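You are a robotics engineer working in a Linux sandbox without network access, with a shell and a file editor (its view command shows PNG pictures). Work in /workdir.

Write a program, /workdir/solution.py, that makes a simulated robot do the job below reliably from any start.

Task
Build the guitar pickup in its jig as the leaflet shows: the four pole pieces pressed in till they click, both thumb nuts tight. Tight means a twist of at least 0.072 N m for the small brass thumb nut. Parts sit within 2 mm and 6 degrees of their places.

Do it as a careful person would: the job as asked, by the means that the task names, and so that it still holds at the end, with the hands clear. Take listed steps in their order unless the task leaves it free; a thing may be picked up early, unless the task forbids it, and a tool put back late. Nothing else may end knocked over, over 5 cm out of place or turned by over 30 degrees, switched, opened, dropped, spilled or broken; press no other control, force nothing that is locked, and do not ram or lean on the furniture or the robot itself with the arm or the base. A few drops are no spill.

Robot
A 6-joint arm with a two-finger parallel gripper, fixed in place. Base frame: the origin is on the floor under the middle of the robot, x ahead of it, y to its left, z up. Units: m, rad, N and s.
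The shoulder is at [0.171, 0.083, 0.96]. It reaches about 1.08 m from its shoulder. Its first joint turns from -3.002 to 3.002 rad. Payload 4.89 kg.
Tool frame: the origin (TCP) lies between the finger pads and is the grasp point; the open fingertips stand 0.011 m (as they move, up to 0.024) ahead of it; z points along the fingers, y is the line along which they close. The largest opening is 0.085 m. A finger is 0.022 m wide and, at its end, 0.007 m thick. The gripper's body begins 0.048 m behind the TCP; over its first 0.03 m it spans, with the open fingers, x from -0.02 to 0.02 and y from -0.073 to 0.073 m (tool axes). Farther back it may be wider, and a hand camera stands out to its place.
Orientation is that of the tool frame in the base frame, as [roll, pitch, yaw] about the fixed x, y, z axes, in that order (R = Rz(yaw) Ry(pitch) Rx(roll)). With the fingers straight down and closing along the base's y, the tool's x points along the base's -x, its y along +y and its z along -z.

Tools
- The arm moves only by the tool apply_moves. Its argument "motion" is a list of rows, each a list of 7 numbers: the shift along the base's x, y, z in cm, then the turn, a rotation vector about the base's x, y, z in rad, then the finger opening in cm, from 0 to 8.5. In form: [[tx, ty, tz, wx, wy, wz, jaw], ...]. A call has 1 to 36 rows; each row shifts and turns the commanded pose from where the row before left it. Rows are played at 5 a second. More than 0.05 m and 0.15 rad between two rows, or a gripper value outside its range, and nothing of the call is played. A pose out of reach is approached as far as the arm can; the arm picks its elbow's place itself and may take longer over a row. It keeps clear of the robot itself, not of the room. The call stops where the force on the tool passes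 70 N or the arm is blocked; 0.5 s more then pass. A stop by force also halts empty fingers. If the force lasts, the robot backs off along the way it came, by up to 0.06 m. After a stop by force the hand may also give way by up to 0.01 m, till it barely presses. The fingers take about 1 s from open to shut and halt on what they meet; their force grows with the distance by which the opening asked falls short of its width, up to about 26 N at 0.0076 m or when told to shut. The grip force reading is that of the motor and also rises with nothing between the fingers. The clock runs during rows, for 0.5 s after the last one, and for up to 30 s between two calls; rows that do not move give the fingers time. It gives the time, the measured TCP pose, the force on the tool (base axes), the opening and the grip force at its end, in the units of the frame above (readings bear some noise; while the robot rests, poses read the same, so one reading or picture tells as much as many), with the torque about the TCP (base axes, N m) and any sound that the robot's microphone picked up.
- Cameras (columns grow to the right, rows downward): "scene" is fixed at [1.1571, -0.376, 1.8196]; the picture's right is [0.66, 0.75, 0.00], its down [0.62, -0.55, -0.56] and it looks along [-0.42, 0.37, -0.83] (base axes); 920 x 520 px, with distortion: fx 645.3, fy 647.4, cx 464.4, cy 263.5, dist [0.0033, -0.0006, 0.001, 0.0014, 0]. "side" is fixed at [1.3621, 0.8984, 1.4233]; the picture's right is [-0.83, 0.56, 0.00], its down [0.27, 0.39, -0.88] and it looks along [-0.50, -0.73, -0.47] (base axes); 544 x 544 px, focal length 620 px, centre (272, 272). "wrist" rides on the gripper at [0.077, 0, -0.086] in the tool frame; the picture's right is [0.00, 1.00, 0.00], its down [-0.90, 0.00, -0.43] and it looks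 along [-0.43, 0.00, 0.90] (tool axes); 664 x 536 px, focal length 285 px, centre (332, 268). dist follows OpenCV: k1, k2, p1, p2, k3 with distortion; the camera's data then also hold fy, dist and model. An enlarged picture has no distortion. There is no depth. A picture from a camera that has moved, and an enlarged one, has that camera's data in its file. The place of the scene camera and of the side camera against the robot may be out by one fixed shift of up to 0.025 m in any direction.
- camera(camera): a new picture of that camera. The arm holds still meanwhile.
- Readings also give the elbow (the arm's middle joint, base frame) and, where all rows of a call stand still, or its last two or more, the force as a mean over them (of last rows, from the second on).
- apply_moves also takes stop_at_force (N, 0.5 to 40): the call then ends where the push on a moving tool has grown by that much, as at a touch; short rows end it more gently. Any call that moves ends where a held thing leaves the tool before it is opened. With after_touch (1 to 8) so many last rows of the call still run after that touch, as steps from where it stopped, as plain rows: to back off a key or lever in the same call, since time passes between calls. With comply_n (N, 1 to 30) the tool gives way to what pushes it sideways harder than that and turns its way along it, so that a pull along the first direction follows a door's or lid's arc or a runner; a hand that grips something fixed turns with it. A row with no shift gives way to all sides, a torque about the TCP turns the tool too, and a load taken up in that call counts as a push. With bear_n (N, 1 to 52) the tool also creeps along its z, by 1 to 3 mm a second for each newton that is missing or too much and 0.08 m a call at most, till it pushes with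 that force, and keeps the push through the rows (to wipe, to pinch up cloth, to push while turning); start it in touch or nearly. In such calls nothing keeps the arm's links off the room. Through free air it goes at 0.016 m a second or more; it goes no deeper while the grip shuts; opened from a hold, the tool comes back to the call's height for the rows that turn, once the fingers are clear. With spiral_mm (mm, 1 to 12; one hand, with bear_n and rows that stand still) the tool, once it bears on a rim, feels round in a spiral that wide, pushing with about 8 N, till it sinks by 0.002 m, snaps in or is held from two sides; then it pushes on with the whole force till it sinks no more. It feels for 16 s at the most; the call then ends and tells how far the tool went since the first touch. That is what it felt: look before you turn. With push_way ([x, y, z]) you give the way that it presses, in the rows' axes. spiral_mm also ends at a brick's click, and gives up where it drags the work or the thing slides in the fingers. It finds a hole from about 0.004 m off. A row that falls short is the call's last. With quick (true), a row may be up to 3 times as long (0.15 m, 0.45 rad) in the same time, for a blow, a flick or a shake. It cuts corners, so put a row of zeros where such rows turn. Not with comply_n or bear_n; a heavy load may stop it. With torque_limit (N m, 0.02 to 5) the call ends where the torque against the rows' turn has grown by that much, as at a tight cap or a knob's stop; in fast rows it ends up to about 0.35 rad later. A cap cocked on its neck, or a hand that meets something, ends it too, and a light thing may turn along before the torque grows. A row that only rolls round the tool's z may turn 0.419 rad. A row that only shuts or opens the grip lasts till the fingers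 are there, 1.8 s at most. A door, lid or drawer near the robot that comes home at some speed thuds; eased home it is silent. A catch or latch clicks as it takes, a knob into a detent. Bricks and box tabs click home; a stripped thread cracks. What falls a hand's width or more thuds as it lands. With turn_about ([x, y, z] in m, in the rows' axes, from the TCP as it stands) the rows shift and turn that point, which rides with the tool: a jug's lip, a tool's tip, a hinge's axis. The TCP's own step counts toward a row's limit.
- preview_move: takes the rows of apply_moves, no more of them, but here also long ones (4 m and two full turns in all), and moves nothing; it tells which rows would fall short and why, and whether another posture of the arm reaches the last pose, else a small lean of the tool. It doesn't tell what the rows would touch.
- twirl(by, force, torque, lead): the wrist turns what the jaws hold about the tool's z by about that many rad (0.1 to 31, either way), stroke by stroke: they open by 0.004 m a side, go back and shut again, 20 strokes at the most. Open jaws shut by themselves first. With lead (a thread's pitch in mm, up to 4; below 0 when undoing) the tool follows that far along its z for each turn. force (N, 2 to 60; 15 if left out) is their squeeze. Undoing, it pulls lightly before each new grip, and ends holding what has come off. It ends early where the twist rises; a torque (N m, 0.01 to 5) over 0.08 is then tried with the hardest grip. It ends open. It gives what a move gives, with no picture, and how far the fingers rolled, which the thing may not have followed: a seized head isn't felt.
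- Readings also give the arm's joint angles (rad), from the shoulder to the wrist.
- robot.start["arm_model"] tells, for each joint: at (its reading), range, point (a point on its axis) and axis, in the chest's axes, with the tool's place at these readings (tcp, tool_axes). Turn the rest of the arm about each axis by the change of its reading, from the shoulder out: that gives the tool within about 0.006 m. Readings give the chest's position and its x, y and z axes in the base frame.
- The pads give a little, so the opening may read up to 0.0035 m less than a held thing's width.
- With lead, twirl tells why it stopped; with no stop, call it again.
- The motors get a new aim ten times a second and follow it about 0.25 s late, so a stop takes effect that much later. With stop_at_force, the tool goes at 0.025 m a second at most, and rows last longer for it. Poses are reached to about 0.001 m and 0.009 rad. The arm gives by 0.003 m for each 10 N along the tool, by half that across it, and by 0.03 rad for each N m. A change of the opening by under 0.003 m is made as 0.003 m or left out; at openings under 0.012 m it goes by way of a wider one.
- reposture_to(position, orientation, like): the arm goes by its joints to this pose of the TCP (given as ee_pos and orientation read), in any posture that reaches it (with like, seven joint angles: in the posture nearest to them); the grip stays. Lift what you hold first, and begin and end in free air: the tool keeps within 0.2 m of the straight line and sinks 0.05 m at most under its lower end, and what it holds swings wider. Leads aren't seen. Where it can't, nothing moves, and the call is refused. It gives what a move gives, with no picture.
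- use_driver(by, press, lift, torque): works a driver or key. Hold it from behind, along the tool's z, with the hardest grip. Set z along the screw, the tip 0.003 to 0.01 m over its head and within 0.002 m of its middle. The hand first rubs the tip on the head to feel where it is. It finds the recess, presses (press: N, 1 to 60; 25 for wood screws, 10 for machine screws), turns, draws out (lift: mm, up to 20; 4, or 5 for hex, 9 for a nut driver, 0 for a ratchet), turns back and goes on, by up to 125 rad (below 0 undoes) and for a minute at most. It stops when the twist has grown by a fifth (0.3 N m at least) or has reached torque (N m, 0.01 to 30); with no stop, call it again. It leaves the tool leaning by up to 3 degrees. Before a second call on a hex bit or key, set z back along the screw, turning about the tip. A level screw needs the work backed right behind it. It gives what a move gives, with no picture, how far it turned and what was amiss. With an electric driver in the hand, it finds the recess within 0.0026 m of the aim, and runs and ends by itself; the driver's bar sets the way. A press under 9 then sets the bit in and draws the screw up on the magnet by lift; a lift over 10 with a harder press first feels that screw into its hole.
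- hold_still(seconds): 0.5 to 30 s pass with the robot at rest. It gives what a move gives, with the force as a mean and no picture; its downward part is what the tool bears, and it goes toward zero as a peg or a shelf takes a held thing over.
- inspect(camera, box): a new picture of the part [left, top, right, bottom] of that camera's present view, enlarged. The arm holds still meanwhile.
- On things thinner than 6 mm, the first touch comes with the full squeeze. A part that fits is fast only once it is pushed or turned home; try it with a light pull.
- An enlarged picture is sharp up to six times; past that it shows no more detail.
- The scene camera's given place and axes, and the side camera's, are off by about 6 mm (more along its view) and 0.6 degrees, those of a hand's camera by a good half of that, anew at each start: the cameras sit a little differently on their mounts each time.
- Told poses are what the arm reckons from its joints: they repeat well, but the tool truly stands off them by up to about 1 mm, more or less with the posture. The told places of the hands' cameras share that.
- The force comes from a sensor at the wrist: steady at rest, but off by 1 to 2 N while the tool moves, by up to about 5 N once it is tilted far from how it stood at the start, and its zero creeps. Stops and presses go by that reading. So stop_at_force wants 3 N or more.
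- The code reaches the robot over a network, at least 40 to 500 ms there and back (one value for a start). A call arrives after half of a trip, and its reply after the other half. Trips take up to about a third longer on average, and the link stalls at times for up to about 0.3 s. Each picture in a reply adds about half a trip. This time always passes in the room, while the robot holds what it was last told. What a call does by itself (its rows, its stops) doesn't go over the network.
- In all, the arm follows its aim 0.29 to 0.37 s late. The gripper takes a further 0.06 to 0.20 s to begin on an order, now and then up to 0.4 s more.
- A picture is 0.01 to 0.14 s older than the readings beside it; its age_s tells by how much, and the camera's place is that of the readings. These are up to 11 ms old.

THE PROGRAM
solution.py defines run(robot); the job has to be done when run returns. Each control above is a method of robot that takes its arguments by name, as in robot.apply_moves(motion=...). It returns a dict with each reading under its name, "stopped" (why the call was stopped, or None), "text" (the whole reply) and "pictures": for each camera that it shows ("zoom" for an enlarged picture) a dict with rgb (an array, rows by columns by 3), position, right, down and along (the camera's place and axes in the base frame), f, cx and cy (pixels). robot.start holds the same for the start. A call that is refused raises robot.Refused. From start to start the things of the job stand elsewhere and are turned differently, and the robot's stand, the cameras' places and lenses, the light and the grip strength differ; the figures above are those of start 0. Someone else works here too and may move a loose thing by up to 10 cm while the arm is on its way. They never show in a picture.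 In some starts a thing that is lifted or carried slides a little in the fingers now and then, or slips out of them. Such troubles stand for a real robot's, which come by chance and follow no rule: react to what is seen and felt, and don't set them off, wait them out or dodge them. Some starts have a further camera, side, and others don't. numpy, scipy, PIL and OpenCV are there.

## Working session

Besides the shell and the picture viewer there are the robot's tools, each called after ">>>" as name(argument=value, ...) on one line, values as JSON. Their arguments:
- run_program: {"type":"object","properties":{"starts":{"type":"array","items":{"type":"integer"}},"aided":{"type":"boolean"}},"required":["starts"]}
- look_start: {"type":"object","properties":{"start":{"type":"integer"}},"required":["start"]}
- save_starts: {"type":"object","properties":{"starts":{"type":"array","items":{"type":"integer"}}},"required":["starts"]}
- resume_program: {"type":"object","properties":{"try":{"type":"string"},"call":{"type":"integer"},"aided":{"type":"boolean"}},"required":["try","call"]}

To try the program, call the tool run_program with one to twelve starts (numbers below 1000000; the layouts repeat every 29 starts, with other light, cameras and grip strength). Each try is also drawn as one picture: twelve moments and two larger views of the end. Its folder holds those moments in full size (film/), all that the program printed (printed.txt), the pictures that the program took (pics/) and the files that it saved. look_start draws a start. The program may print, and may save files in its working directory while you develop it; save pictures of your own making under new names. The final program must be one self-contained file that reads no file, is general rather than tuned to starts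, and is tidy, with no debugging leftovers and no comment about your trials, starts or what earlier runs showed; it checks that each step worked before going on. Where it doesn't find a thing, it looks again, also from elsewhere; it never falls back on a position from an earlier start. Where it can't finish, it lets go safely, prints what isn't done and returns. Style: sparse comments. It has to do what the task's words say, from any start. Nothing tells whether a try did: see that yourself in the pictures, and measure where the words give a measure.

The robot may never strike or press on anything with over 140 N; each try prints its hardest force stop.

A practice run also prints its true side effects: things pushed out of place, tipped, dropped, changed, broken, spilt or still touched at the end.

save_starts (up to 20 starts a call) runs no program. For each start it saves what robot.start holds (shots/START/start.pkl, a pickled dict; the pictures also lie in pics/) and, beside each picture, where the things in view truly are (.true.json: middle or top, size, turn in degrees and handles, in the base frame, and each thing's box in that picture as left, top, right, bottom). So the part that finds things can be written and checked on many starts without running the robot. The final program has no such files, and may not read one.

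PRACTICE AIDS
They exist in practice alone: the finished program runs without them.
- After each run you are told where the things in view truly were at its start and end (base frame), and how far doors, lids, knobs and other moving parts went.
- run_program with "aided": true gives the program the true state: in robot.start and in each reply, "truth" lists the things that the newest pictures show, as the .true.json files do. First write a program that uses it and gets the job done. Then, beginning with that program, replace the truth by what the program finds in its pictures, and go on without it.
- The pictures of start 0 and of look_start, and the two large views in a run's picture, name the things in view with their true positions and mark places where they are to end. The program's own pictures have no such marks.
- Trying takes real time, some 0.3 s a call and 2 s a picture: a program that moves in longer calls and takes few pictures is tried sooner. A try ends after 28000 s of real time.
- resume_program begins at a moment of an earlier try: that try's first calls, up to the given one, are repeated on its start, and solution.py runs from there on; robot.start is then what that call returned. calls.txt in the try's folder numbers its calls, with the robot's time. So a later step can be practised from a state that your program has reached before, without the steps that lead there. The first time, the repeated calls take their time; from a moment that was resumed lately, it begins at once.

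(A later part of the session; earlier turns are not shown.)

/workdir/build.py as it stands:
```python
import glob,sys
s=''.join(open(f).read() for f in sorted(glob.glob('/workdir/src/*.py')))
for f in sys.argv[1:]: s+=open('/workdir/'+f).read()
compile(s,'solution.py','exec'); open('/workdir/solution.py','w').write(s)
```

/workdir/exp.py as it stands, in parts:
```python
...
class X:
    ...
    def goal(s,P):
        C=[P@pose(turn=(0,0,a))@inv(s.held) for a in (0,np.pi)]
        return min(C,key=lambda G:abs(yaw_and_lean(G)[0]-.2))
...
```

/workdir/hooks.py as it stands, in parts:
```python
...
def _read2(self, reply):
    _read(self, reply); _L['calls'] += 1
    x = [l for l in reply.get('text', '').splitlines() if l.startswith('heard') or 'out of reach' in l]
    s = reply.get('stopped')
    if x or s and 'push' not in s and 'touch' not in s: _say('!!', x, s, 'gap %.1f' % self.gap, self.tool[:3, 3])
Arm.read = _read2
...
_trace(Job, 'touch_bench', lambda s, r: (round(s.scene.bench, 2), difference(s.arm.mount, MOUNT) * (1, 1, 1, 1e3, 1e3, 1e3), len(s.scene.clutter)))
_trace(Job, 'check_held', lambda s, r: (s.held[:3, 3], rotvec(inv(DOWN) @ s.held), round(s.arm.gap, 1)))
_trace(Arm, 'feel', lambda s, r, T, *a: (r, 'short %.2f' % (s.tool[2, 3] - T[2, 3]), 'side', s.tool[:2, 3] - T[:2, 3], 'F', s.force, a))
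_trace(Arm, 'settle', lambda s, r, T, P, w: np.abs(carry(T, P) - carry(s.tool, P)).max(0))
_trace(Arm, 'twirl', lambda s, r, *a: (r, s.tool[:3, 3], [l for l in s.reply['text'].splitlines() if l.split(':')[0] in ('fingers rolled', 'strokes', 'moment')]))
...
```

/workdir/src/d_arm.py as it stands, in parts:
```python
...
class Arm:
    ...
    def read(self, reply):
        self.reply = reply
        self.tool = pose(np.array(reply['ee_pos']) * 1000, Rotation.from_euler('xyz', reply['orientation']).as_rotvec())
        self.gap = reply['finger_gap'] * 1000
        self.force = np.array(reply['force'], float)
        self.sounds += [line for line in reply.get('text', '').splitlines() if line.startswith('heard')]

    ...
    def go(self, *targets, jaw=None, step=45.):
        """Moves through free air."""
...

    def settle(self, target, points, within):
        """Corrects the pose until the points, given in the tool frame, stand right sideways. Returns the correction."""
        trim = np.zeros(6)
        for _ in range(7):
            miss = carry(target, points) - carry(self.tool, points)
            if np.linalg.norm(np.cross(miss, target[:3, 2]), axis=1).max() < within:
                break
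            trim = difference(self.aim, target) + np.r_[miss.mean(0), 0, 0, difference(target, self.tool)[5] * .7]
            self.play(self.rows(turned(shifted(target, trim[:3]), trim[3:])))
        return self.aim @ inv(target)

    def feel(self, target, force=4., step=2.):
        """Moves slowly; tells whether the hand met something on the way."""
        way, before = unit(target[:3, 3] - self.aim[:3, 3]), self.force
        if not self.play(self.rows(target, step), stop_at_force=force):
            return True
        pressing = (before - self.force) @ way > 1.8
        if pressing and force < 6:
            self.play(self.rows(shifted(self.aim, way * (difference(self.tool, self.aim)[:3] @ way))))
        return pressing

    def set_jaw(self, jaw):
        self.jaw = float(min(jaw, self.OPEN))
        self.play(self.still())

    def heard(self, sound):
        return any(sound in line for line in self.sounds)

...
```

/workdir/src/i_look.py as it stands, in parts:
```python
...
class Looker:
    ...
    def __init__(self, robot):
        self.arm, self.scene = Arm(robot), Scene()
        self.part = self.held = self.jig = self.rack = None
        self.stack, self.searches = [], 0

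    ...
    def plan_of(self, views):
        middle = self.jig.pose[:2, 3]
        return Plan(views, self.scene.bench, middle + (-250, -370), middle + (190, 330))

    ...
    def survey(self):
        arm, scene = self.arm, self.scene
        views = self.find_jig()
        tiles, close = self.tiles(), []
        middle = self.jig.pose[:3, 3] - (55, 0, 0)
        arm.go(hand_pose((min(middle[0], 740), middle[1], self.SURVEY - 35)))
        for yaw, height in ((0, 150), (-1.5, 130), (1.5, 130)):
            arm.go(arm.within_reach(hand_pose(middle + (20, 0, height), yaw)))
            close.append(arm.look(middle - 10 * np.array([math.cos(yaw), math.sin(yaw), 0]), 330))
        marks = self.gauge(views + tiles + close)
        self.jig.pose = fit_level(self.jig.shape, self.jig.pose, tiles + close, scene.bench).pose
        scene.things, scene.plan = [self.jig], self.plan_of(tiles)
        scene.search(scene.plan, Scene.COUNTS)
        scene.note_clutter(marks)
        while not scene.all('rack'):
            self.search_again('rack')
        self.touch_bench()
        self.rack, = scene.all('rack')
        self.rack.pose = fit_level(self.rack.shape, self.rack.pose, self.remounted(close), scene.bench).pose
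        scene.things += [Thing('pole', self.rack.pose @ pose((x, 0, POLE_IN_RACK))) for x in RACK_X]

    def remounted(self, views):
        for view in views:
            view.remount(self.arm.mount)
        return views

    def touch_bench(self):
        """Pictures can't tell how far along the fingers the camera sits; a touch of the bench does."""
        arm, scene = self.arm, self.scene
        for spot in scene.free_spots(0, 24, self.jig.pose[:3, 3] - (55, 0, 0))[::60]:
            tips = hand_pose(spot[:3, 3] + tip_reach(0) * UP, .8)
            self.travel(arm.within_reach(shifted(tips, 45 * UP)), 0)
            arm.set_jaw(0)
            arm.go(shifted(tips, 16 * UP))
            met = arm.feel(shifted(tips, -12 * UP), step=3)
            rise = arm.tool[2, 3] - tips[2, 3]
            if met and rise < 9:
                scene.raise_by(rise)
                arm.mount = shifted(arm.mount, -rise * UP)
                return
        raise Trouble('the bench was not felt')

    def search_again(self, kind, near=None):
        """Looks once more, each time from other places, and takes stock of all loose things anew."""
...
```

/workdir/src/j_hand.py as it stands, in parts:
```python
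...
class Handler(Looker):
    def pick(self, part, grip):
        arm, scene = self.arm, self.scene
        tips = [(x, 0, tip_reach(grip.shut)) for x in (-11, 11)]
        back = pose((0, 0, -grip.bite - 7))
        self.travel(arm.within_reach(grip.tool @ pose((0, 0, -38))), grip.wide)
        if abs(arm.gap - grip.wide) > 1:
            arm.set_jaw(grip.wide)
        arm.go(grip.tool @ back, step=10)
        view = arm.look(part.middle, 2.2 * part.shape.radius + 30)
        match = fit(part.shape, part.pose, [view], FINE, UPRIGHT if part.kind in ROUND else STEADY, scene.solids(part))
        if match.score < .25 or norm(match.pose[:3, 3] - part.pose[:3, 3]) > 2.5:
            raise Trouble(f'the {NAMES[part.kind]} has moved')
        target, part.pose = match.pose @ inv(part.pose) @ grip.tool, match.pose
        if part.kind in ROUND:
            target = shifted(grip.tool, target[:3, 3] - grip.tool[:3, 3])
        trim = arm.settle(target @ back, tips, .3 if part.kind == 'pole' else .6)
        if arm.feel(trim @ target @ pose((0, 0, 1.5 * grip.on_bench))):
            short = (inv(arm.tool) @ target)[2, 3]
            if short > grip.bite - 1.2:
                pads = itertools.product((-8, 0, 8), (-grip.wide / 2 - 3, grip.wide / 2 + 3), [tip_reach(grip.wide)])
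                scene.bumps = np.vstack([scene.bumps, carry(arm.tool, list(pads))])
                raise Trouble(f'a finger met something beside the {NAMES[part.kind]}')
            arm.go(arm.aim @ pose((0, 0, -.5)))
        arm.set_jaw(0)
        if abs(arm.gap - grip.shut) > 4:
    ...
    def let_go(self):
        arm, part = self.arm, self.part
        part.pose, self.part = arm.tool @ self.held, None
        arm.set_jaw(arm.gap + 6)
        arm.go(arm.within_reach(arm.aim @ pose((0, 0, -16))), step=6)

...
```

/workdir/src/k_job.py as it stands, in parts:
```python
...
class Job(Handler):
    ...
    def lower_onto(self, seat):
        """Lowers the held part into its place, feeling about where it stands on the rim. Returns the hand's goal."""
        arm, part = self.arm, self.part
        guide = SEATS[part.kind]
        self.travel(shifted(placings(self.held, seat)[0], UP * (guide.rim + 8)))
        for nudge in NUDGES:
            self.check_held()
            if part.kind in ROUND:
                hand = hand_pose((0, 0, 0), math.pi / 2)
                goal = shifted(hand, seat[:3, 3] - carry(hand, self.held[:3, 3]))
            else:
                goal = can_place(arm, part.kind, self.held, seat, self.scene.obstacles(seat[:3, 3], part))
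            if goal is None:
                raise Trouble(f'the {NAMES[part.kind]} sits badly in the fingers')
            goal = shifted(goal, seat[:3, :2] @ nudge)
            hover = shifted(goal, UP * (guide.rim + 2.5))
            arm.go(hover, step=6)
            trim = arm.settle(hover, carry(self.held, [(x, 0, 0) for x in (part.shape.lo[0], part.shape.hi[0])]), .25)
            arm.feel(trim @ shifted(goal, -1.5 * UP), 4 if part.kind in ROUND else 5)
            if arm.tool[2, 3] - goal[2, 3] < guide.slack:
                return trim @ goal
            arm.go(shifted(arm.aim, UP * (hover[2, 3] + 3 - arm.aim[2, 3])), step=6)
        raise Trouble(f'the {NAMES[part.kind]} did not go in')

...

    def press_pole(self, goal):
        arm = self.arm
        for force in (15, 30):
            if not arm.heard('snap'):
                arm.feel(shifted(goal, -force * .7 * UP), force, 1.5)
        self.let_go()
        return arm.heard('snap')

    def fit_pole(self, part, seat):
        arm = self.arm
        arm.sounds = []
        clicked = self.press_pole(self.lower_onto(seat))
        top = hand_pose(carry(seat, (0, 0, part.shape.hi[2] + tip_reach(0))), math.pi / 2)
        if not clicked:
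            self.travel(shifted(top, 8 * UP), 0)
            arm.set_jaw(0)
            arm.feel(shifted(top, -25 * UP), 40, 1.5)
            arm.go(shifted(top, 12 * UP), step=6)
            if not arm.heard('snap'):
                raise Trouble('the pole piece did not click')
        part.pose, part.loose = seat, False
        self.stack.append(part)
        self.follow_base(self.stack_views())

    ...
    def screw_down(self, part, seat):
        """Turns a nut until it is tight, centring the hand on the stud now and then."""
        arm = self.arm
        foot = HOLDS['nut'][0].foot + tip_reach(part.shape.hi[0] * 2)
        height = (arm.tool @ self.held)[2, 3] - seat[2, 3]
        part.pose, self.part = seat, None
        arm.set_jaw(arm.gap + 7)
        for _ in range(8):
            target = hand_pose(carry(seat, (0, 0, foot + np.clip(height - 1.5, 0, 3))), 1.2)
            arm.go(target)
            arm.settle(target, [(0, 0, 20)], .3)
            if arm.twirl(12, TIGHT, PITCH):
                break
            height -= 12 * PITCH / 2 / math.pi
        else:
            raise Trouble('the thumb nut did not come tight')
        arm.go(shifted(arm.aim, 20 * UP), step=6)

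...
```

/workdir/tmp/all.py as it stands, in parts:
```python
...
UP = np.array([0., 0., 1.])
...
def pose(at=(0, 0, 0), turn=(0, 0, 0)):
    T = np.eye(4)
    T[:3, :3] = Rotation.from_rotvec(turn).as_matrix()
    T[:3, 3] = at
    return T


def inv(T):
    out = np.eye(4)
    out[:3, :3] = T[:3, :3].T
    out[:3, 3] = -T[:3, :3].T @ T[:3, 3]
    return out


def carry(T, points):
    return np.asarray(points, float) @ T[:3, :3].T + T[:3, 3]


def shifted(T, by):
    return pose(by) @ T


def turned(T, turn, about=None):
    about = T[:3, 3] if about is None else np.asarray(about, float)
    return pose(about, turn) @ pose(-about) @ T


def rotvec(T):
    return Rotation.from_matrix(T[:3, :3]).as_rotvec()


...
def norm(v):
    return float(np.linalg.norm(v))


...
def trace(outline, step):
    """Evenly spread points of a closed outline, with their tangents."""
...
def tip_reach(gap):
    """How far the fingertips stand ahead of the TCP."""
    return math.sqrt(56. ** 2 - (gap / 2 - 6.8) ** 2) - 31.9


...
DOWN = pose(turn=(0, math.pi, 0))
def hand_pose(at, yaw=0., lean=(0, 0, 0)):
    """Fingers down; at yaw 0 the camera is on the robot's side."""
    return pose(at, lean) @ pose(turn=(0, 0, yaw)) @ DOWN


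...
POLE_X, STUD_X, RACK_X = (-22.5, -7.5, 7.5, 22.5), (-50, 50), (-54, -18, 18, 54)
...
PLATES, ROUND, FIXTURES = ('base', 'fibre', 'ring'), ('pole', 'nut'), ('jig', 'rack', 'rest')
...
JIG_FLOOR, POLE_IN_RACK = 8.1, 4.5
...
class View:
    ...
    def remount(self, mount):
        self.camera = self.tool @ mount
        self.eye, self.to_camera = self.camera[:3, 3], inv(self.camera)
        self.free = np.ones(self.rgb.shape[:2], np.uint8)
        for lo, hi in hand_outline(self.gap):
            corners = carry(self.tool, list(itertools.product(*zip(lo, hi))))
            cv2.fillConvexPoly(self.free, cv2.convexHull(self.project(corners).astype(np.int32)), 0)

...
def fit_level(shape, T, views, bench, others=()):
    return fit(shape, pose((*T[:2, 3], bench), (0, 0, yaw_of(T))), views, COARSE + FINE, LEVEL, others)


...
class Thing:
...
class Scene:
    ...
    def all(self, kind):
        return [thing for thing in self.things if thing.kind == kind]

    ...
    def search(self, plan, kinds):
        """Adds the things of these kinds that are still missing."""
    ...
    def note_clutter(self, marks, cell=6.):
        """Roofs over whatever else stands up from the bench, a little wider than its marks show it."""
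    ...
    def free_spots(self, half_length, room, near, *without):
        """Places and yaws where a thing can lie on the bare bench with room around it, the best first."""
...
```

View /workdir/tmp/a.png

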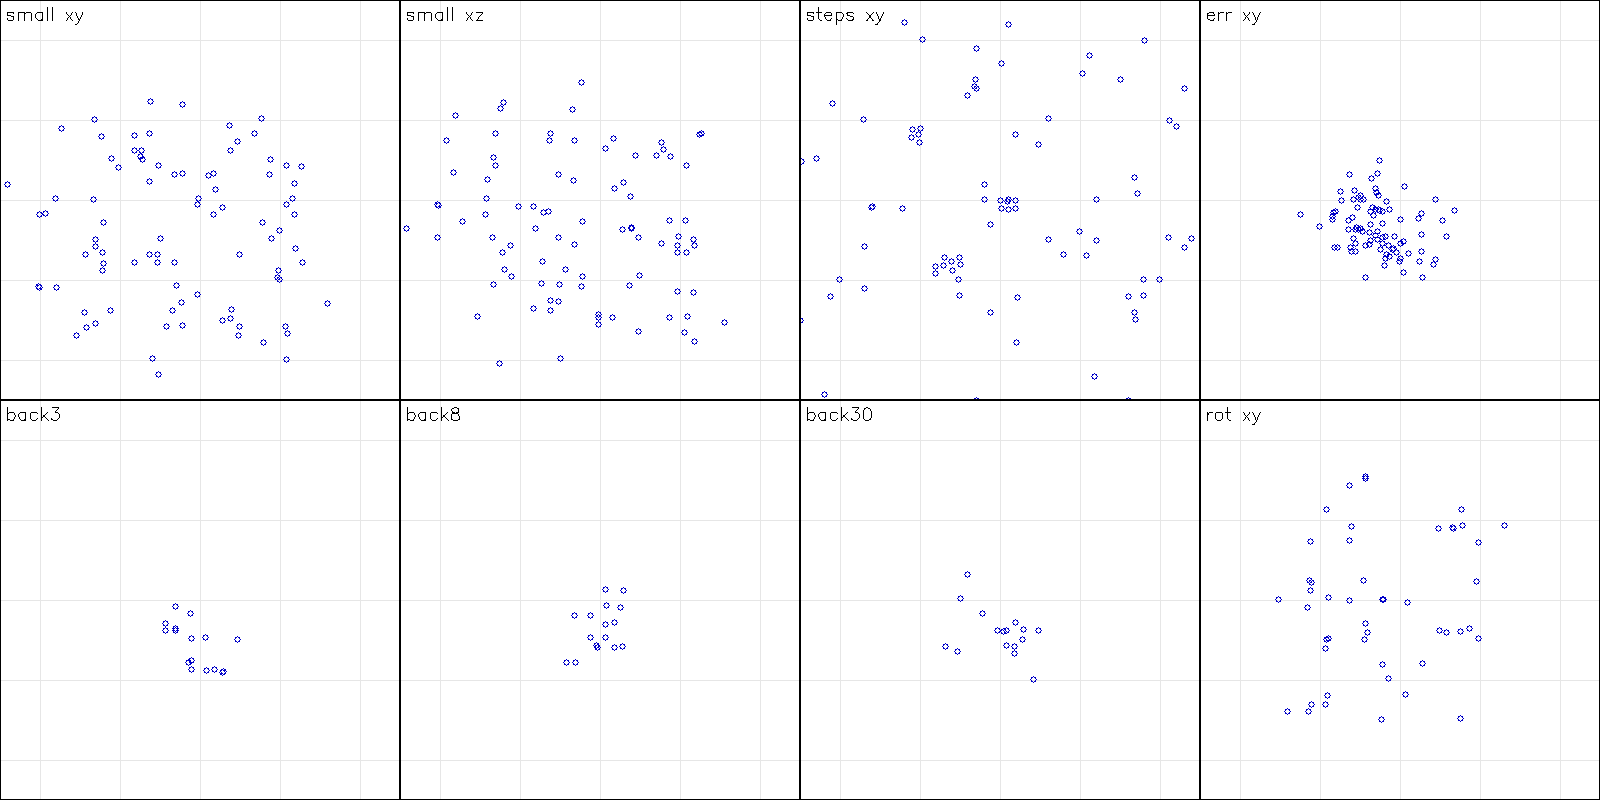

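```bash
cd /workdir
python - <<'E'
import os; os.chdir('/workdir')
s=open('src/d_arm.py').read()
a=s.index("    def settle"); b=s.index("    def feel")
s=s[:a]+'''    def settle(self, target, points, within):
        """The arm lands a little off; it lands anew until the points, given in the tool frame, stand right sideways."""
        self.go(target, step=6)
        for k in range(9):
            miss = carry(target, points) - carry(self.tool, points)
            if np.linalg.norm(miss[:, :2], axis=1).max() < within * (1 + k / 10):
                break
            aside = turned(shifted(target, (3 * math.cos(2.4 * k), 3 * math.sin(2.4 * k), 2)), (0, 0, .02 * (-1) ** k))
            self.go(aside, aside, target)

'''+s[b:]
open('src/d_arm.py','w').write(s)
s=open('src/j_hand.py').read()
s=s.replace("""        tips = [(x, 0, tip_reach(grip.shut)) for x in (-11, 11)]
""","")
s=s.replace("""        trim = arm.settle(target @ back, tips, .3 if part.kind == 'pole' else .6)
        if arm.feel(trim @ target @ pose((0, 0, 1.5 * grip.on_bench))):""","""        if arm.feel(target @ pose((0, 0, 1.5 * grip.on_bench))):""")
open('src/j_hand.py','w').write(s)
s=open('src/k_job.py').read()
s=s.replace("""            arm.go(hover, step=6)
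            trim = arm.settle(hover, carry(self.held, [(x, 0, 0) for x in (part.shape.lo[0], part.shape.hi[0])]), .25)
            arm.feel(trim @ shifted(goal, -1.5 * UP), 4 if part.kind in ROUND else 5)
            if arm.tool[2, 3] - goal[2, 3] < guide.slack:
                return trim @ goal
""","""            arm.settle(hover, carry(self.held, [(x, 0, 0) for x in (part.shape.lo[0], part.shape.hi[0])]), .3)
            arm.feel(shifted(arm.aim, -UP * (guide.rim + 4)), 4 if part.kind in ROUND else 5)
            if arm.tool[2, 3] - goal[2, 3] < guide.slack:
                return
""")
s=s.replace(""" Returns the hand's goal.""","")
s=s.replace("""    def press_pole(self, goal):
        arm = self.arm
        for force in (15, 30):
            if not arm.heard('snap'):
                arm.feel(shifted(goal, -force * .7 * UP), force, 1.5)
        self.let_go()
        return arm.heard('snap')

""","")
s=s.replace("""        clicked = self.press_pole(self.lower_onto(seat))
""","""        self.lower_onto(seat)
        for force in (15, 20):
            if not arm.heard('snap'):
                arm.feel(shifted(arm.aim, -12 * UP), force, 1.5)
        self.let_go()
""").replace("        if not clicked:\n","        if not arm.heard('snap'):\n")
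s=s.replace("""            target = hand_pose(carry(seat, (0, 0, foot + np.clip(height - 1.5, 0, 3))), 1.2)
            arm.go(target)
            arm.settle(target, [(0, 0, 20)], .3)
""","""            arm.settle(hand_pose(carry(seat, (0, 0, foot + np.clip(height - 1.5, 0, 3))), 1.2), [(0, 0, 20)], .4)
""").replace("arm.set_jaw(arm.gap + 7)","arm.set_jaw(arm.gap + 10)")
open('src/k_job.py','w').write(s)
s=open('src/i_look.py').read()
s=s.replace("""        self.jig.pose = fit_level(self.jig.shape, self.jig.pose, tiles + close, scene.bench).pose
        scene.things, scene.plan = [self.jig], self.plan_of(tiles)
        scene.search(scene.plan, Scene.COUNTS)
        scene.note_clutter(marks)
        while not scene.all('rack'):
            self.search_again('rack')
        self.touch_bench()
        self.rack, = scene.all('rack')
        self.rack.pose = fit_level(self.rack.shape, self.rack.pose, self.remounted(close), scene.bench).pose
        scene.things += [Thing('pole', self.rack.pose @ pose((x, 0, POLE_IN_RACK))) for x in RACK_X]

    def remounted(self, views):
        for view in views:
            view.remount(self.arm.mount)
        return views
""","""        scene.plan = self.plan_of(tiles)
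        scene.search(scene.plan, Scene.COUNTS)
        for kind in ('jig', 'rack'):
            while not scene.all(kind):
                self.search_again(kind)
        self.jig, rack = scene.all('jig')[0], scene.all('rack')[0]
        scene.things += [Thing('pole', rack.pose @ pose((x, 0, POLE_IN_RACK))) for x in RACK_X]
        scene.note_clutter(marks)
        self.touch_bench()
""").replace("self.part = self.held = self.jig = self.rack = None","self.part = self.held = self.jig = None")
s=s.replace("for spot in scene.free_spots(0, 24, self.jig.pose[:3, 3] - (55, 0, 0))[::60]:","for spot in scene.free_spots(0, 22, self.jig.pose[:3, 3] - (55, 0, 0))[::60]:")
open('src/i_look.py','w').write(s)
s=open('hooks.py').read()
s=s.replace("""s and 'push' not in s and 'touch' not in s:""","""s and 'as much as was asked' not in s:""")
s=s.replace("""lambda s, r, T, P, w: np.abs(carry(T, P) - carry(s.tool, P)).max(0))""","""lambda s, r, T, P, w: (carry(s.tool, P) - carry(T, P))[:, :2].ravel())""")
s=s.replace("(r, 'short %.2f' % (s.tool[2, 3] - T[2, 3]), 'side', s.tool[:2, 3] - T[:2, 3], 'F', s.force, a))","'%d short %.2f at %s F %s %s' % (r, s.tool[2, 3] - T[2, 3], s.tool[:3, 3], s.force, a))")
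s=s.replace("(s.held[:3, 3], rotvec(inv(DOWN) @ s.held), round(s.arm.gap, 1)))","'%s %s gap %.1f' % (s.held[:3, 3], rotvec(inv(DOWN) @ s.held), s.arm.gap))")
open('hooks.py','w').write(s)
E
python build.py hooks.py && python -c "import solution"
```

```text
(no output)
```

>>> run_program(starts=[87,88,97])

```text
start 87: the program ran to its end; ended at 954 s after 448 calls; force stops 0; side effects: none; picture: runs/018_start87/film.png
truly, at the start (base frame, m): studded base plate middle [0.814, 0.177, 0.875], turned 89.0 degrees; copper coil middle [0.723, 0.175, 0.865], turned -7.0 degrees; red fibre plate middle [0.851, -0.103, 0.868], turned 58.0 degrees; cream pickup cover middle [0.906, 0.199, 0.871], turned 46.0 degrees; wooden mounting ring middle [0.721, -0.118, 0.871], turned -90.0 degrees; steel pole piece middle [0.75, 0.119, 0.877], turned -90.0 degrees; steel pole piece middle [0.75, 0.083, 0.877], turned -90.0 degrees; steel pole piece middle [0.75, 0.047, 0.877], turned -90.0 degrees; steel pole piece middle [0.75, 0.011, 0.877], turned -90.0 degrees; small brass thumb nut middle [0.835, -0.213, 0.867], turned -14.0 degrees; small brass thumb nut middle [0.801, -0.248, 0.867], turned 121.0 degrees
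truly, at the end (base frame, m): studded base plate middle [0.86, 0.065, 0.883], turned -89.0 degrees; copper coil middle [0.86, 0.067, 0.878], turned 91.0 degrees; red fibre plate middle [0.86, 0.066, 0.885], turned 91.0 degrees; cream pickup cover middle [0.86, 0.066, 0.884], turned 91.0 degrees; wooden mounting ring middle [0.86, 0.066, 0.887], turned -89.0 degrees; steel pole piece middle [0.86, 0.088, 0.882], turned 1.0 degrees; steel pole piece middle [0.86, 0.058, 0.882], turned 38.0 degrees; steel pole piece middle [0.86, 0.043, 0.882], turned 1.0 degrees; steel pole piece middle [0.86, 0.073, 0.882], turned 0.0 degrees; small brass thumb nut middle [0.859, 0.115, 0.897], turned 98.0 degrees; small brass thumb nut middle [0.861, 0.015, 0.897], turned -170.0 degrees; cross-head screwdriver middle [1.05, -0.027, 0.872], turned 10.0 degrees; outer bass tuning key middle [0.964, -0.234, 0.896], turned to 0.0 degrees (shut 0.0, open 360.0); outer bass string post middle [0.991, -0.226, 0.923], turned to 0.0 degrees (shut 0.0, open 360.0); outer treble string post middle [1.016, -0.219, 0.923], turned to -0.0 degrees (shut 0.0, open 360.0); inner bass tuning key middle [0.977, -0.282, 0.896], turned to 0.0 degrees (shut 0.0, open 360.0)
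truly, parts that move: outer bass tuning key turns from 0 (shut) to 360 (open) degrees: 0 at the start, 0 to 0 on the way, 0 at the end; outer bass string post turns from 0 (shut) to 360 (open) degrees: 0 at the start, 0 to 0 on the way, 0 at the end; inner bass tuning key turns from 0 (shut) to 360 (open) degrees: 0 at the start, 0 to 0 on the way, 0 at the end; inner bass string post turns from 0 (shut) to 360 (open) degrees: 0 at the start, 0 to 0 on the way, 0 at the end; outer treble string post turns from 0 (shut) to 360 (open) degrees: -0 at the start, -0 to -0 on the way, -0 at the end; outer treble tuning key turns from 0 (shut) to 360 (open) degrees: -0 at the start, -0 to -0 on the way, -0 at the end
95 Trying again: the arm did not get through
520 Trying again: the arm did not get through
948 The pickup is built.
cpu 40 views 116 calls 333

start 88: the program ran to its end; ended at 951 s after 441 calls; force stops 0; side effects: none; picture: runs/018_start88/film.png
truly, at the start (base frame, m): studded base plate middle [0.731, 0.053, 0.885], turned 77.0 degrees; copper coil middle [0.801, -0.074, 0.865], turned -54.0 degrees; red fibre plate middle [0.906, -0.008, 0.866], turned -27.0 degrees; cream pickup cover middle [0.835, 0.08, 0.871], turned -93.0 degrees; wooden mounting ring middle [0.753, -0.236, 0.87], turned -88.0 degrees; steel pole piece middle [0.75, -0.031, 0.877], turned -90.0 degrees; steel pole piece middle [0.75, -0.067, 0.877], turned -90.0 degrees; steel pole piece middle [0.75, -0.103, 0.877], turned -90.0 degrees; steel pole piece middle [0.75, -0.139, 0.877], turned -90.0 degrees; small brass thumb nut middle [0.912, -0.198, 0.867], turned -169.0 degrees; small brass thumb nut middle [0.703, -0.347, 0.867], turned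 110.0 degrees; pickup leaflet middle [0.821, 0.372, 0.993], turned -88.0 degrees
truly, at the end (base frame, m): studded base plate middle [0.86, -0.085, 0.883], turned 90.0 degrees; copper coil middle [0.86, -0.084, 0.878], turned 91.0 degrees; red fibre plate middle [0.86, -0.084, 0.885], turned 91.0 degrees; cream pickup cover middle [0.86, -0.084, 0.884], turned -89.0 degrees; wooden mounting ring middle [0.86, -0.084, 0.887], turned 90.0 degrees; steel pole piece middle [0.86, -0.077, 0.882], turned 1.0 degrees; steel pole piece middle [0.86, -0.107, 0.882], turned 1.0 degrees; steel pole piece middle [0.86, -0.092, 0.882], turned 1.0 degrees; steel pole piece middle [0.86, -0.062, 0.882], turned 1.0 degrees; small brass thumb nut middle [0.86, -0.035, 0.897], turned -90.0 degrees; small brass thumb nut middle [0.861, -0.135, 0.897], turned 173.0 degrees; cross-head screwdriver middle [1.05, -0.177, 0.872], turned 10.0 degrees; outer bass tuning key middle [0.964, -0.384, 0.896], turned to 0.0 degrees (shut 0.0, open 360.0); outer bass string post middle [0.991, -0.376, 0.923], turned to 0.0 degrees (shut 0.0, open 360.0); outer treble string post middle [1.016, -0.369, 0.923], turned to -0.0 degrees (shut 0.0, open 360.0); inner bass tuning key middle [0.977, -0.432, 0.896], turned to 0.0 degrees (shut 0.0, open 360.0)
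truly, parts that move: outer bass string post turns from 0 (shut) to 360 (open) degrees: 0 at the start, 0 to 0 on the way, 0 at the end; outer bass tuning key turns from 0 (shut) to 360 (open) degrees: 0 at the start, 0 to 0 on the way, 0 at the end; outer treble string post turns from 0 (shut) to 360 (open) degrees: -0 at the start, -0 to -0 on the way, -0 at the end; inner bass tuning key turns from 0 (shut) to 360 (open) degrees: 0 at the start, 0 to 0 on the way, 0 at the end; inner bass string post turns from 0 (shut) to 360 (open) degrees: 0 at the start, 0 to 0 on the way, 0 at the end; outer treble tuning key turns from 0 (shut) to 360 (open) degrees: -0 at the start, -0 to -0 on the way, -0 at the end
502 Trying again: the thumb nut has moved
517 Trying again: the thumb nut is no longer where it was
946 The pickup is built.
cpu 34 views 113 calls 329

start 97: the program ran to its end; ended at 447 s after 266 calls; force stops 0; side effects: none; picture: runs/018_start97/film.png
truly, at the start (base frame, m): studded base plate middle [0.814, 0.008, 0.887], turned -75.0 degrees; copper coil middle [0.744, 0.019, 0.865], turned 75.0 degrees; red fibre plate middle [0.756, 0.005, 0.869], turned -105.0 degrees; cream pickup cover middle [0.827, 0.172, 0.871], turned 168.0 degrees; wooden mounting ring middle [0.684, -0.137, 0.872], turned -97.0 degrees; steel pole piece middle [0.7, 0.069, 0.877], turned -90.0 degrees; steel pole piece middle [0.7, 0.033, 0.877], turned -90.0 degrees; steel pole piece middle [0.7, -0.003, 0.877], turned -90.0 degrees; steel pole piece middle [0.7, -0.039, 0.877], turned -90.0 degrees; small brass thumb nut middle [0.658, 0.046, 0.867], turned -97.0 degrees; small brass thumb nut middle [0.75, -0.077, 0.867], turned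 97.0 degrees
truly, at the end (base frame, m): studded base plate middle [0.812, 0.047, 0.871], turned 12.0 degrees; copper coil middle [0.743, 0.019, 0.865], turned 76.0 degrees; red fibre plate middle [0.761, -0.004, 0.861], turned -107.0 degrees; cream pickup cover middle [0.827, 0.172, 0.871], turned 168.0 degrees; wooden mounting ring middle [0.684, -0.137, 0.872], turned -97.0 degrees; steel pole piece middle [0.7, 0.069, 0.877], turned -90.0 degrees; steel pole piece middle [0.7, 0.033, 0.877], turned -90.0 degrees; steel pole piece middle [0.7, -0.003, 0.877], turned -90.0 degrees; steel pole piece middle [0.7, -0.039, 0.877], turned -90.0 degrees; small brass thumb nut middle [0.658, 0.046, 0.867], turned -97.0 degrees; small brass thumb nut middle [0.75, -0.077, 0.867], turned 97.0 degrees; cross-head screwdriver middle [1.0, -0.077, 0.872], turned 10.0 degrees; inner bass tuning key middle [0.927, -0.332, 0.896], turned to 0.0 degrees (shut 0.0, open 360.0); outer treble tuning key middle [0.993, -0.261, 0.896], turned to -0.0 degrees (shut 0.0, open 360.0); tin face plate middle [0.98, 0.19, 0.86], turned -88.0 degrees
truly, parts that move: outer bass tuning key turns from 0 (shut) to 360 (open) degrees: 0 at the start, 0 to 0 on the way, 0 at the end; inner bass tuning key turns from 0 (shut) to 360 (open) degrees: 0 at the start, 0 to 0 on the way, 0 at the end; outer treble tuning key turns from 0 (shut) to 360 (open) degrees: -0 at the start, -0 to -0 on the way, -0 at the end; inner treble tuning key turns from 0 (shut) to 360 (open) degrees: -0 at the start, -0 to -0 on the way, -0 at the end; outer bass string post turns from 0 (shut) to 360 (open) degrees: 0 at the start, 0 to 0 on the way, 0 at the end; outer treble string post turns from 0 (shut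) to 360 (open) degrees: -0 at the start, -0 to -0 on the way, -0 at the end; inner bass string post turns from 0 (shut) to 360 (open) degrees: 0 at the start, 0 to 0 on the way, 0 at the end
116 Trying again: the arm did not get through
440 Stopped: the base plate was not found. Not fitted: base plate, pole piece, pole piece, pole piece, pole piece, coil, fibre plate, cover, mounting ring, thumb nut, thumb nut
cpu 110 views 115 calls 152
```

```bash
cd /workdir; cat > tr.sh <<'E'
#!/bin/bash
# tr.sh RUN FROM TO : compact trace between sim times
awk -v a=${2:-0} -v b=${3:-99999} '$1>=a && $1<=b' runs/*$1*/trace.txt | sed -e 's/  */ /g' -e 's/; the commanded pose is now the measured one//' | cut -c1-${4:-170}
E
chmod +x tr.sh; ./tr.sh 018_start87 55 175 | grep -v "fit check_held"; echo; ./tr.sh 018_start87 505 560 | grep -v "fit check_held"; echo; ./tr.sh 018_start97 55 135| grep -v "fit check_held"
```

```text
 69.9 v13 feel 1 short 8.64 at [932.4 5.1 883.8] F [0.5 0.4 0.3] ()
 69.9 v13 touch_bench (np.float64(860.11), array([-1.72, -0.21, 3.36, -4.62, -3.07, -1.28]), 709)
 69.9 v13 > install base 0
 76.4 v15 fit install jig (859.8 65.1 860.1 y1.57 t0.00) d [-0.08 0.06 -0.01 -0. -0. -0.04] s [0.68 0.65]
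 76.4 v15 > take base(814.3 177.2 860.1 y1.56 t0.00) (859.8 65.1 868.2 y1.57 t0.00)
 80.3 v17 identify base (814.1 177.4 860.1 y1.56 t0.00) [0.77 0.75]
 80.3 v17 > pick base(814.1 177.4 860.1 y1.56 t0.00) Grip(c0.5 [814.09 177.38 883.81] yaw1.56 lean0.00 shut30.0 wide37.0 bite4.7 bench1 direct1)
 84.5 v18 fit pick base (814.1 177.2 860.0 y1.55 t0.00) d [ 0.04 -0.2 -0.06 -0.17 0.15 -0.1 ] s [0.81]
 87.3 v18 feel 0 short 0.44 at [814.2 177.2 882.7] F [-0.4 0. 1.5] ()
 91.8 v19 check_held [ 0.14 0. 23.49] [-0. -0. 0.] gap 30.0
 91.8 v19 > lower_onto (859.8 65.1 868.2 y1.57 t0.00)
 95.3 v19 !! [] stopped in row 5: the held thing left the tool gap 0.0 [860.4 64.9 929.6]
 95.3 v19 #### Trying again: the arm did not get through
 95.3 v19 > recover
 97.0 v19 > install base 0
 97.0 v19 > search_again base
 110.5 v23 identify fibre (851.0 -103.4 866.3 y1.00 t0.18) [0.82 0.78]
 110.5 v23 identify ring (721.0 -117.5 869.2 y1.57 t0.20) [0.76 0.78]
 110.5 v23 identify coil (723.4 175.1 860.1 y3.02 t0.00) [0.81 0.91 0.78]
 110.5 v23 identify nut (835.5 -212.6 860.1 y-0.19 t0.00) [0.76]
 110.5 v23 identify nut (801.1 -247.6 860.1 y-0.05 t0.00) [0.8]
 110.5 v23 identify base (830.0 81.2 867.4 y2.45 t0.14) [0.72 0.74 0.85 0.79]
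 110.5 v23 identify cover (889.9 224.3 860.1 y0.80 t0.00) [0.8 0.81 0.79]
 123.0 v25 fit install jig (859.9 65.2 860.1 y1.57 t0.00) d [ 0.07 0.11 -0.01 -0. -0. 0. ] s [0.61 0.67]
 123.0 v25 > take base(830.0 81.2 867.4 y2.45 t0.14) (859.9 65.2 868.2 y1.57 t0.00)
 129.6 v27 identify base (830.0 81.3 867.6 y2.44 t0.14) [0.86 0.86]
 129.6 v27 > pick base(830.0 81.3 867.6 y2.44 t0.14) Grip(c1.0 [837.95 71.72 893.01] yaw-0.69 lean0.14 shut30.0 wide37.0 bite4.4 bench0 direct1)
 134.5 v28 fit pick base (829.8 81.6 867.6 y2.44 t0.14) d [-0.11 0.33 -0.01 -0.03 0.09 -0.06] s [0.86]
 137.1 v28 feel 0 short -1.30 at [837.3 72.3 891.7] F [-0.7 0.3 0.7] ()
 141.6 v29 check_held [14.59 0. 24.13] [-0.01 0. -3.14] gap 30.0
 141.6 v29 > lower_onto (859.9 65.2 868.2 y1.57 t0.00)
 149.0 v30 check_held [14.58 0.02 24.14] [ 0.01 -0.01 3.14] gap 30.0
 156.7 v30 settle [-0.15 0.15 -0.05 0.15]
 159.7 v30 feel 1 short 1.26 at [859.4 79.6 892.2] F [0.1 0.1 0.4] (5,)
 159.7 v30 > let_go
 162.5 v30 > confirm base(859.5 65.1 868.0 y-1.57 t0.00) (859.9 65.2 868.2 y1.57 t0.00) 0
 168.4 v32 fit confirm base (859.6 65.7 867.7 y1.57 t0.01) d [-0.32 0.56 -0.45 0.38 0.32 0.17] s [0.75 0.75]
 168.4 v32 fit confirm base (859.6 65.7 867.8 y-1.57 t0.01) d [ 0.08 0.6 -0.24 0.41 0.24 0.09] s [0.75 0.75]
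 168.4 v32 fit confirm base (859.6 65.7 867.8 y-1.57 t0.01) d [-0.32 0.55 -0.42 0.41 0.24 0.09] s [0.75 0.75]
 168.4 v32 fit follow_base base (859.6 65.7 868.2 y1.57 t0.00) d [ 0.01 -0.07 -0.01 0. 0. 0.17] s [0.73 0.75]
 168.4 v32 > install pole -22.50
 168.4 v32 > take pole(750.0 47.0 864.6 y1.57 t0.00) (859.6 43.2 869.2 y1.57 t0.00)
 172.4 v34 fit locate pole (749.9 47.2 864.6 y1.57 t0.00) d [-0.12 0.24 0. 0. -0. -0. ] s [0.75 0.86]
 172.4 v34 > pick pole(749.9 47.2 864.6 y1.57 t0.00) Grip(c0.0 [749.88 47.23 905.58] yaw0.00 lean0.00 shut6.0 wide13.0 bite9.0 bench0 direct1)

 507.7 v93 fit pick nut (835.3 -212.7 860.1 y-0.15 t0.00) d [-0.15 -0.05 -0. 0. 0. -0. ] s [0.8]
 510.5 v93 feel 0 short -0.11 at [ 836. -213. 891.1] F [0.4 0.3 0.3] ()
 515.0 v94 check_held [ 0.75 0.01 31.18] [ 0. 0. -0.] gap 14.8
 515.0 v94 > lower_onto (859.8 16.2 890.1 y1.57 t0.00)
 519.5 v94 !! [] stopped in row 10: the held thing left the tool gap 0.0 [857.5 -6.6 937.2]
 519.5 v94 #### Trying again: the arm did not get through
 519.5 v94 > recover
 521.2 v94 > install nut -50
 525.6 v96 fit stud_seat stud (859.8 16.3 890.1 y1.57 t0.00) d [ 0.07 0.49 0. -0. -0. -0. ] s [0.44 0.38]
 525.6 v96 > take nut(801.1 -247.3 860.1 y0.02 t0.00) (859.8 16.3 890.1 y1.57 t0.00)
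 530.9 v98 identify nut (801.0 -247.7 860.1 y0.00 t0.00) [0.79 0.82]
 530.9 v98 > pick nut(801.0 -247.7 860.1 y0.00 t0.00) Grip(c0.0 [ 801.02 -247.7 891.21] yaw0.00 lean0.00 shut14.7 wide21.7 bite6.8 bench0 direct1)
 535.1 v99 fit pick nut (801.0 -247.5 860.1 y0.00 t0.00) d [-0.07 0.2 0. 0.01 0. -0. ] s [0.78]
 537.9 v99 feel 0 short -0.51 at [ 800.9 -248. 890.7] F [ 0.4 0.5 -0.2] ()
 542.7 v100 check_held [-0.13 0.02 30.79] [ 0. -0. -0.] gap 14.8
 542.7 v100 > lower_onto (859.8 16.3 890.1 y1.57 t0.00)
 547.6 v101 check_held [-0.1 0.03 30.79] [ 0. -0. -0.] gap 14.8
 552.3 v101 settle [-0.26 -0.18 -0.28 -0.18]
 554.1 v101 feel 1 short 5.67 at [859.9 15.3 925. ] F [ 0.5 -0.6 0.4] (4,)
 554.1 v101 > screw_down nut(859.5 16.6 905.3 y1.57 t0.00) (859.8 16.3 890.1 y1.57 t0.00)

 63.6 v13 feel 0 short 0.60 at [842.3 -98.1 883.9] F [-1. -0.3 1.1] ()
 71.8 v13 feel 0 short 0.50 at [857.6 -83.1 883.8] F [-1. -0.1 2. ] ()
 80.0 v13 feel 0 short 0.30 at [827.2 -90.5 883.6] F [-1. 0.1 1.4] ()
 89.9 v13 feel 1 short 0.40 at [887.3 29.3 883.7] F [ 0.2 -0.1 1.7] ()
 89.9 v13 touch_bench (np.float64(860.01), array([ -5.15, -0.28, 11.6 , -3.91, 6.75, -10.24]), 819)
 89.9 v13 > install base 0
 95.8 v15 fit install jig (810.0 14.8 860.0 y1.57 t0.00) d [-0.11 -0.1 -0.01 -0. -0. -0.06] s [0.6 0.64]
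 95.8 v15 > take base(814.3 7.8 871.8 y1.84 t0.02) (810.0 14.8 868.1 y1.57 t0.00)
 98.8 v17 identify base (813.9 8.0 872.5 y1.84 t0.01) [0.77 0.7 ]
 98.8 v17 > pick base(813.9 8.0 872.5 y1.84 t0.01) Grip(c0.3 [813.83 7.86 895.46] yaw-1.30 lean0.01 shut30.0 wide37.0 bite4.9 bench0 direct1)
 106.3 v18 fit pick base (814.3 7.7 872.4 y1.84 t0.01) d [ 0.36 -0.28 -0.08 0.17 0.25 -0.12] s [0.79]
 108.8 v18 feel 0 short 1.21 at [814.8 8.1 896.6] F [-1.2 0. 0.7] ()
 113.0 v19 check_held [-0.83 0.13 24.49] [-0.01 0.01 3.14] gap 30.0
 113.0 v19 > lower_onto (810.0 14.8 868.1 y1.57 t0.00)
 116.1 v19 !! [] stopped in row 11: the held thing left the tool gap 0.0 [813.2 11.2 932.1]
 116.1 v19 #### Trying again: the arm did not get through
 116.1 v19 > recover
 117.6 v19 > install base 0
 117.6 v19 > search_again base
 128.3 v23 identify ring (684.4 -136.3 869.7 y1.44 t0.01) [0.78 0.71]
 128.3 v23 identify cover (827.0 172.4 860.0 y2.93 t0.00) [0.61 0.64 0.64]
 128.3 v23 identify coil (743.2 19.1 860.0 y1.32 t0.00) [0.74 0.79 0.8 ]
 128.3 v23 identify nut (658.4 45.9 860.0 y0.19 t0.00) [0.58 0.62 0.69]
 128.3 v23 identify nut (750.3 -77.2 860.0 y0.31 t0.00) [0.63 0.69 0.68]
 128.3 v23 identify fibre (761.3 -3.6 860.0 y1.27 t0.00) [0.63 0.68 0.63]
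 128.3 v23 identify fibre (756.9 -18.0 860.0 y1.28 t0.00) [0.53 0.54 0.55]
 128.3 v23 > search_again base
```

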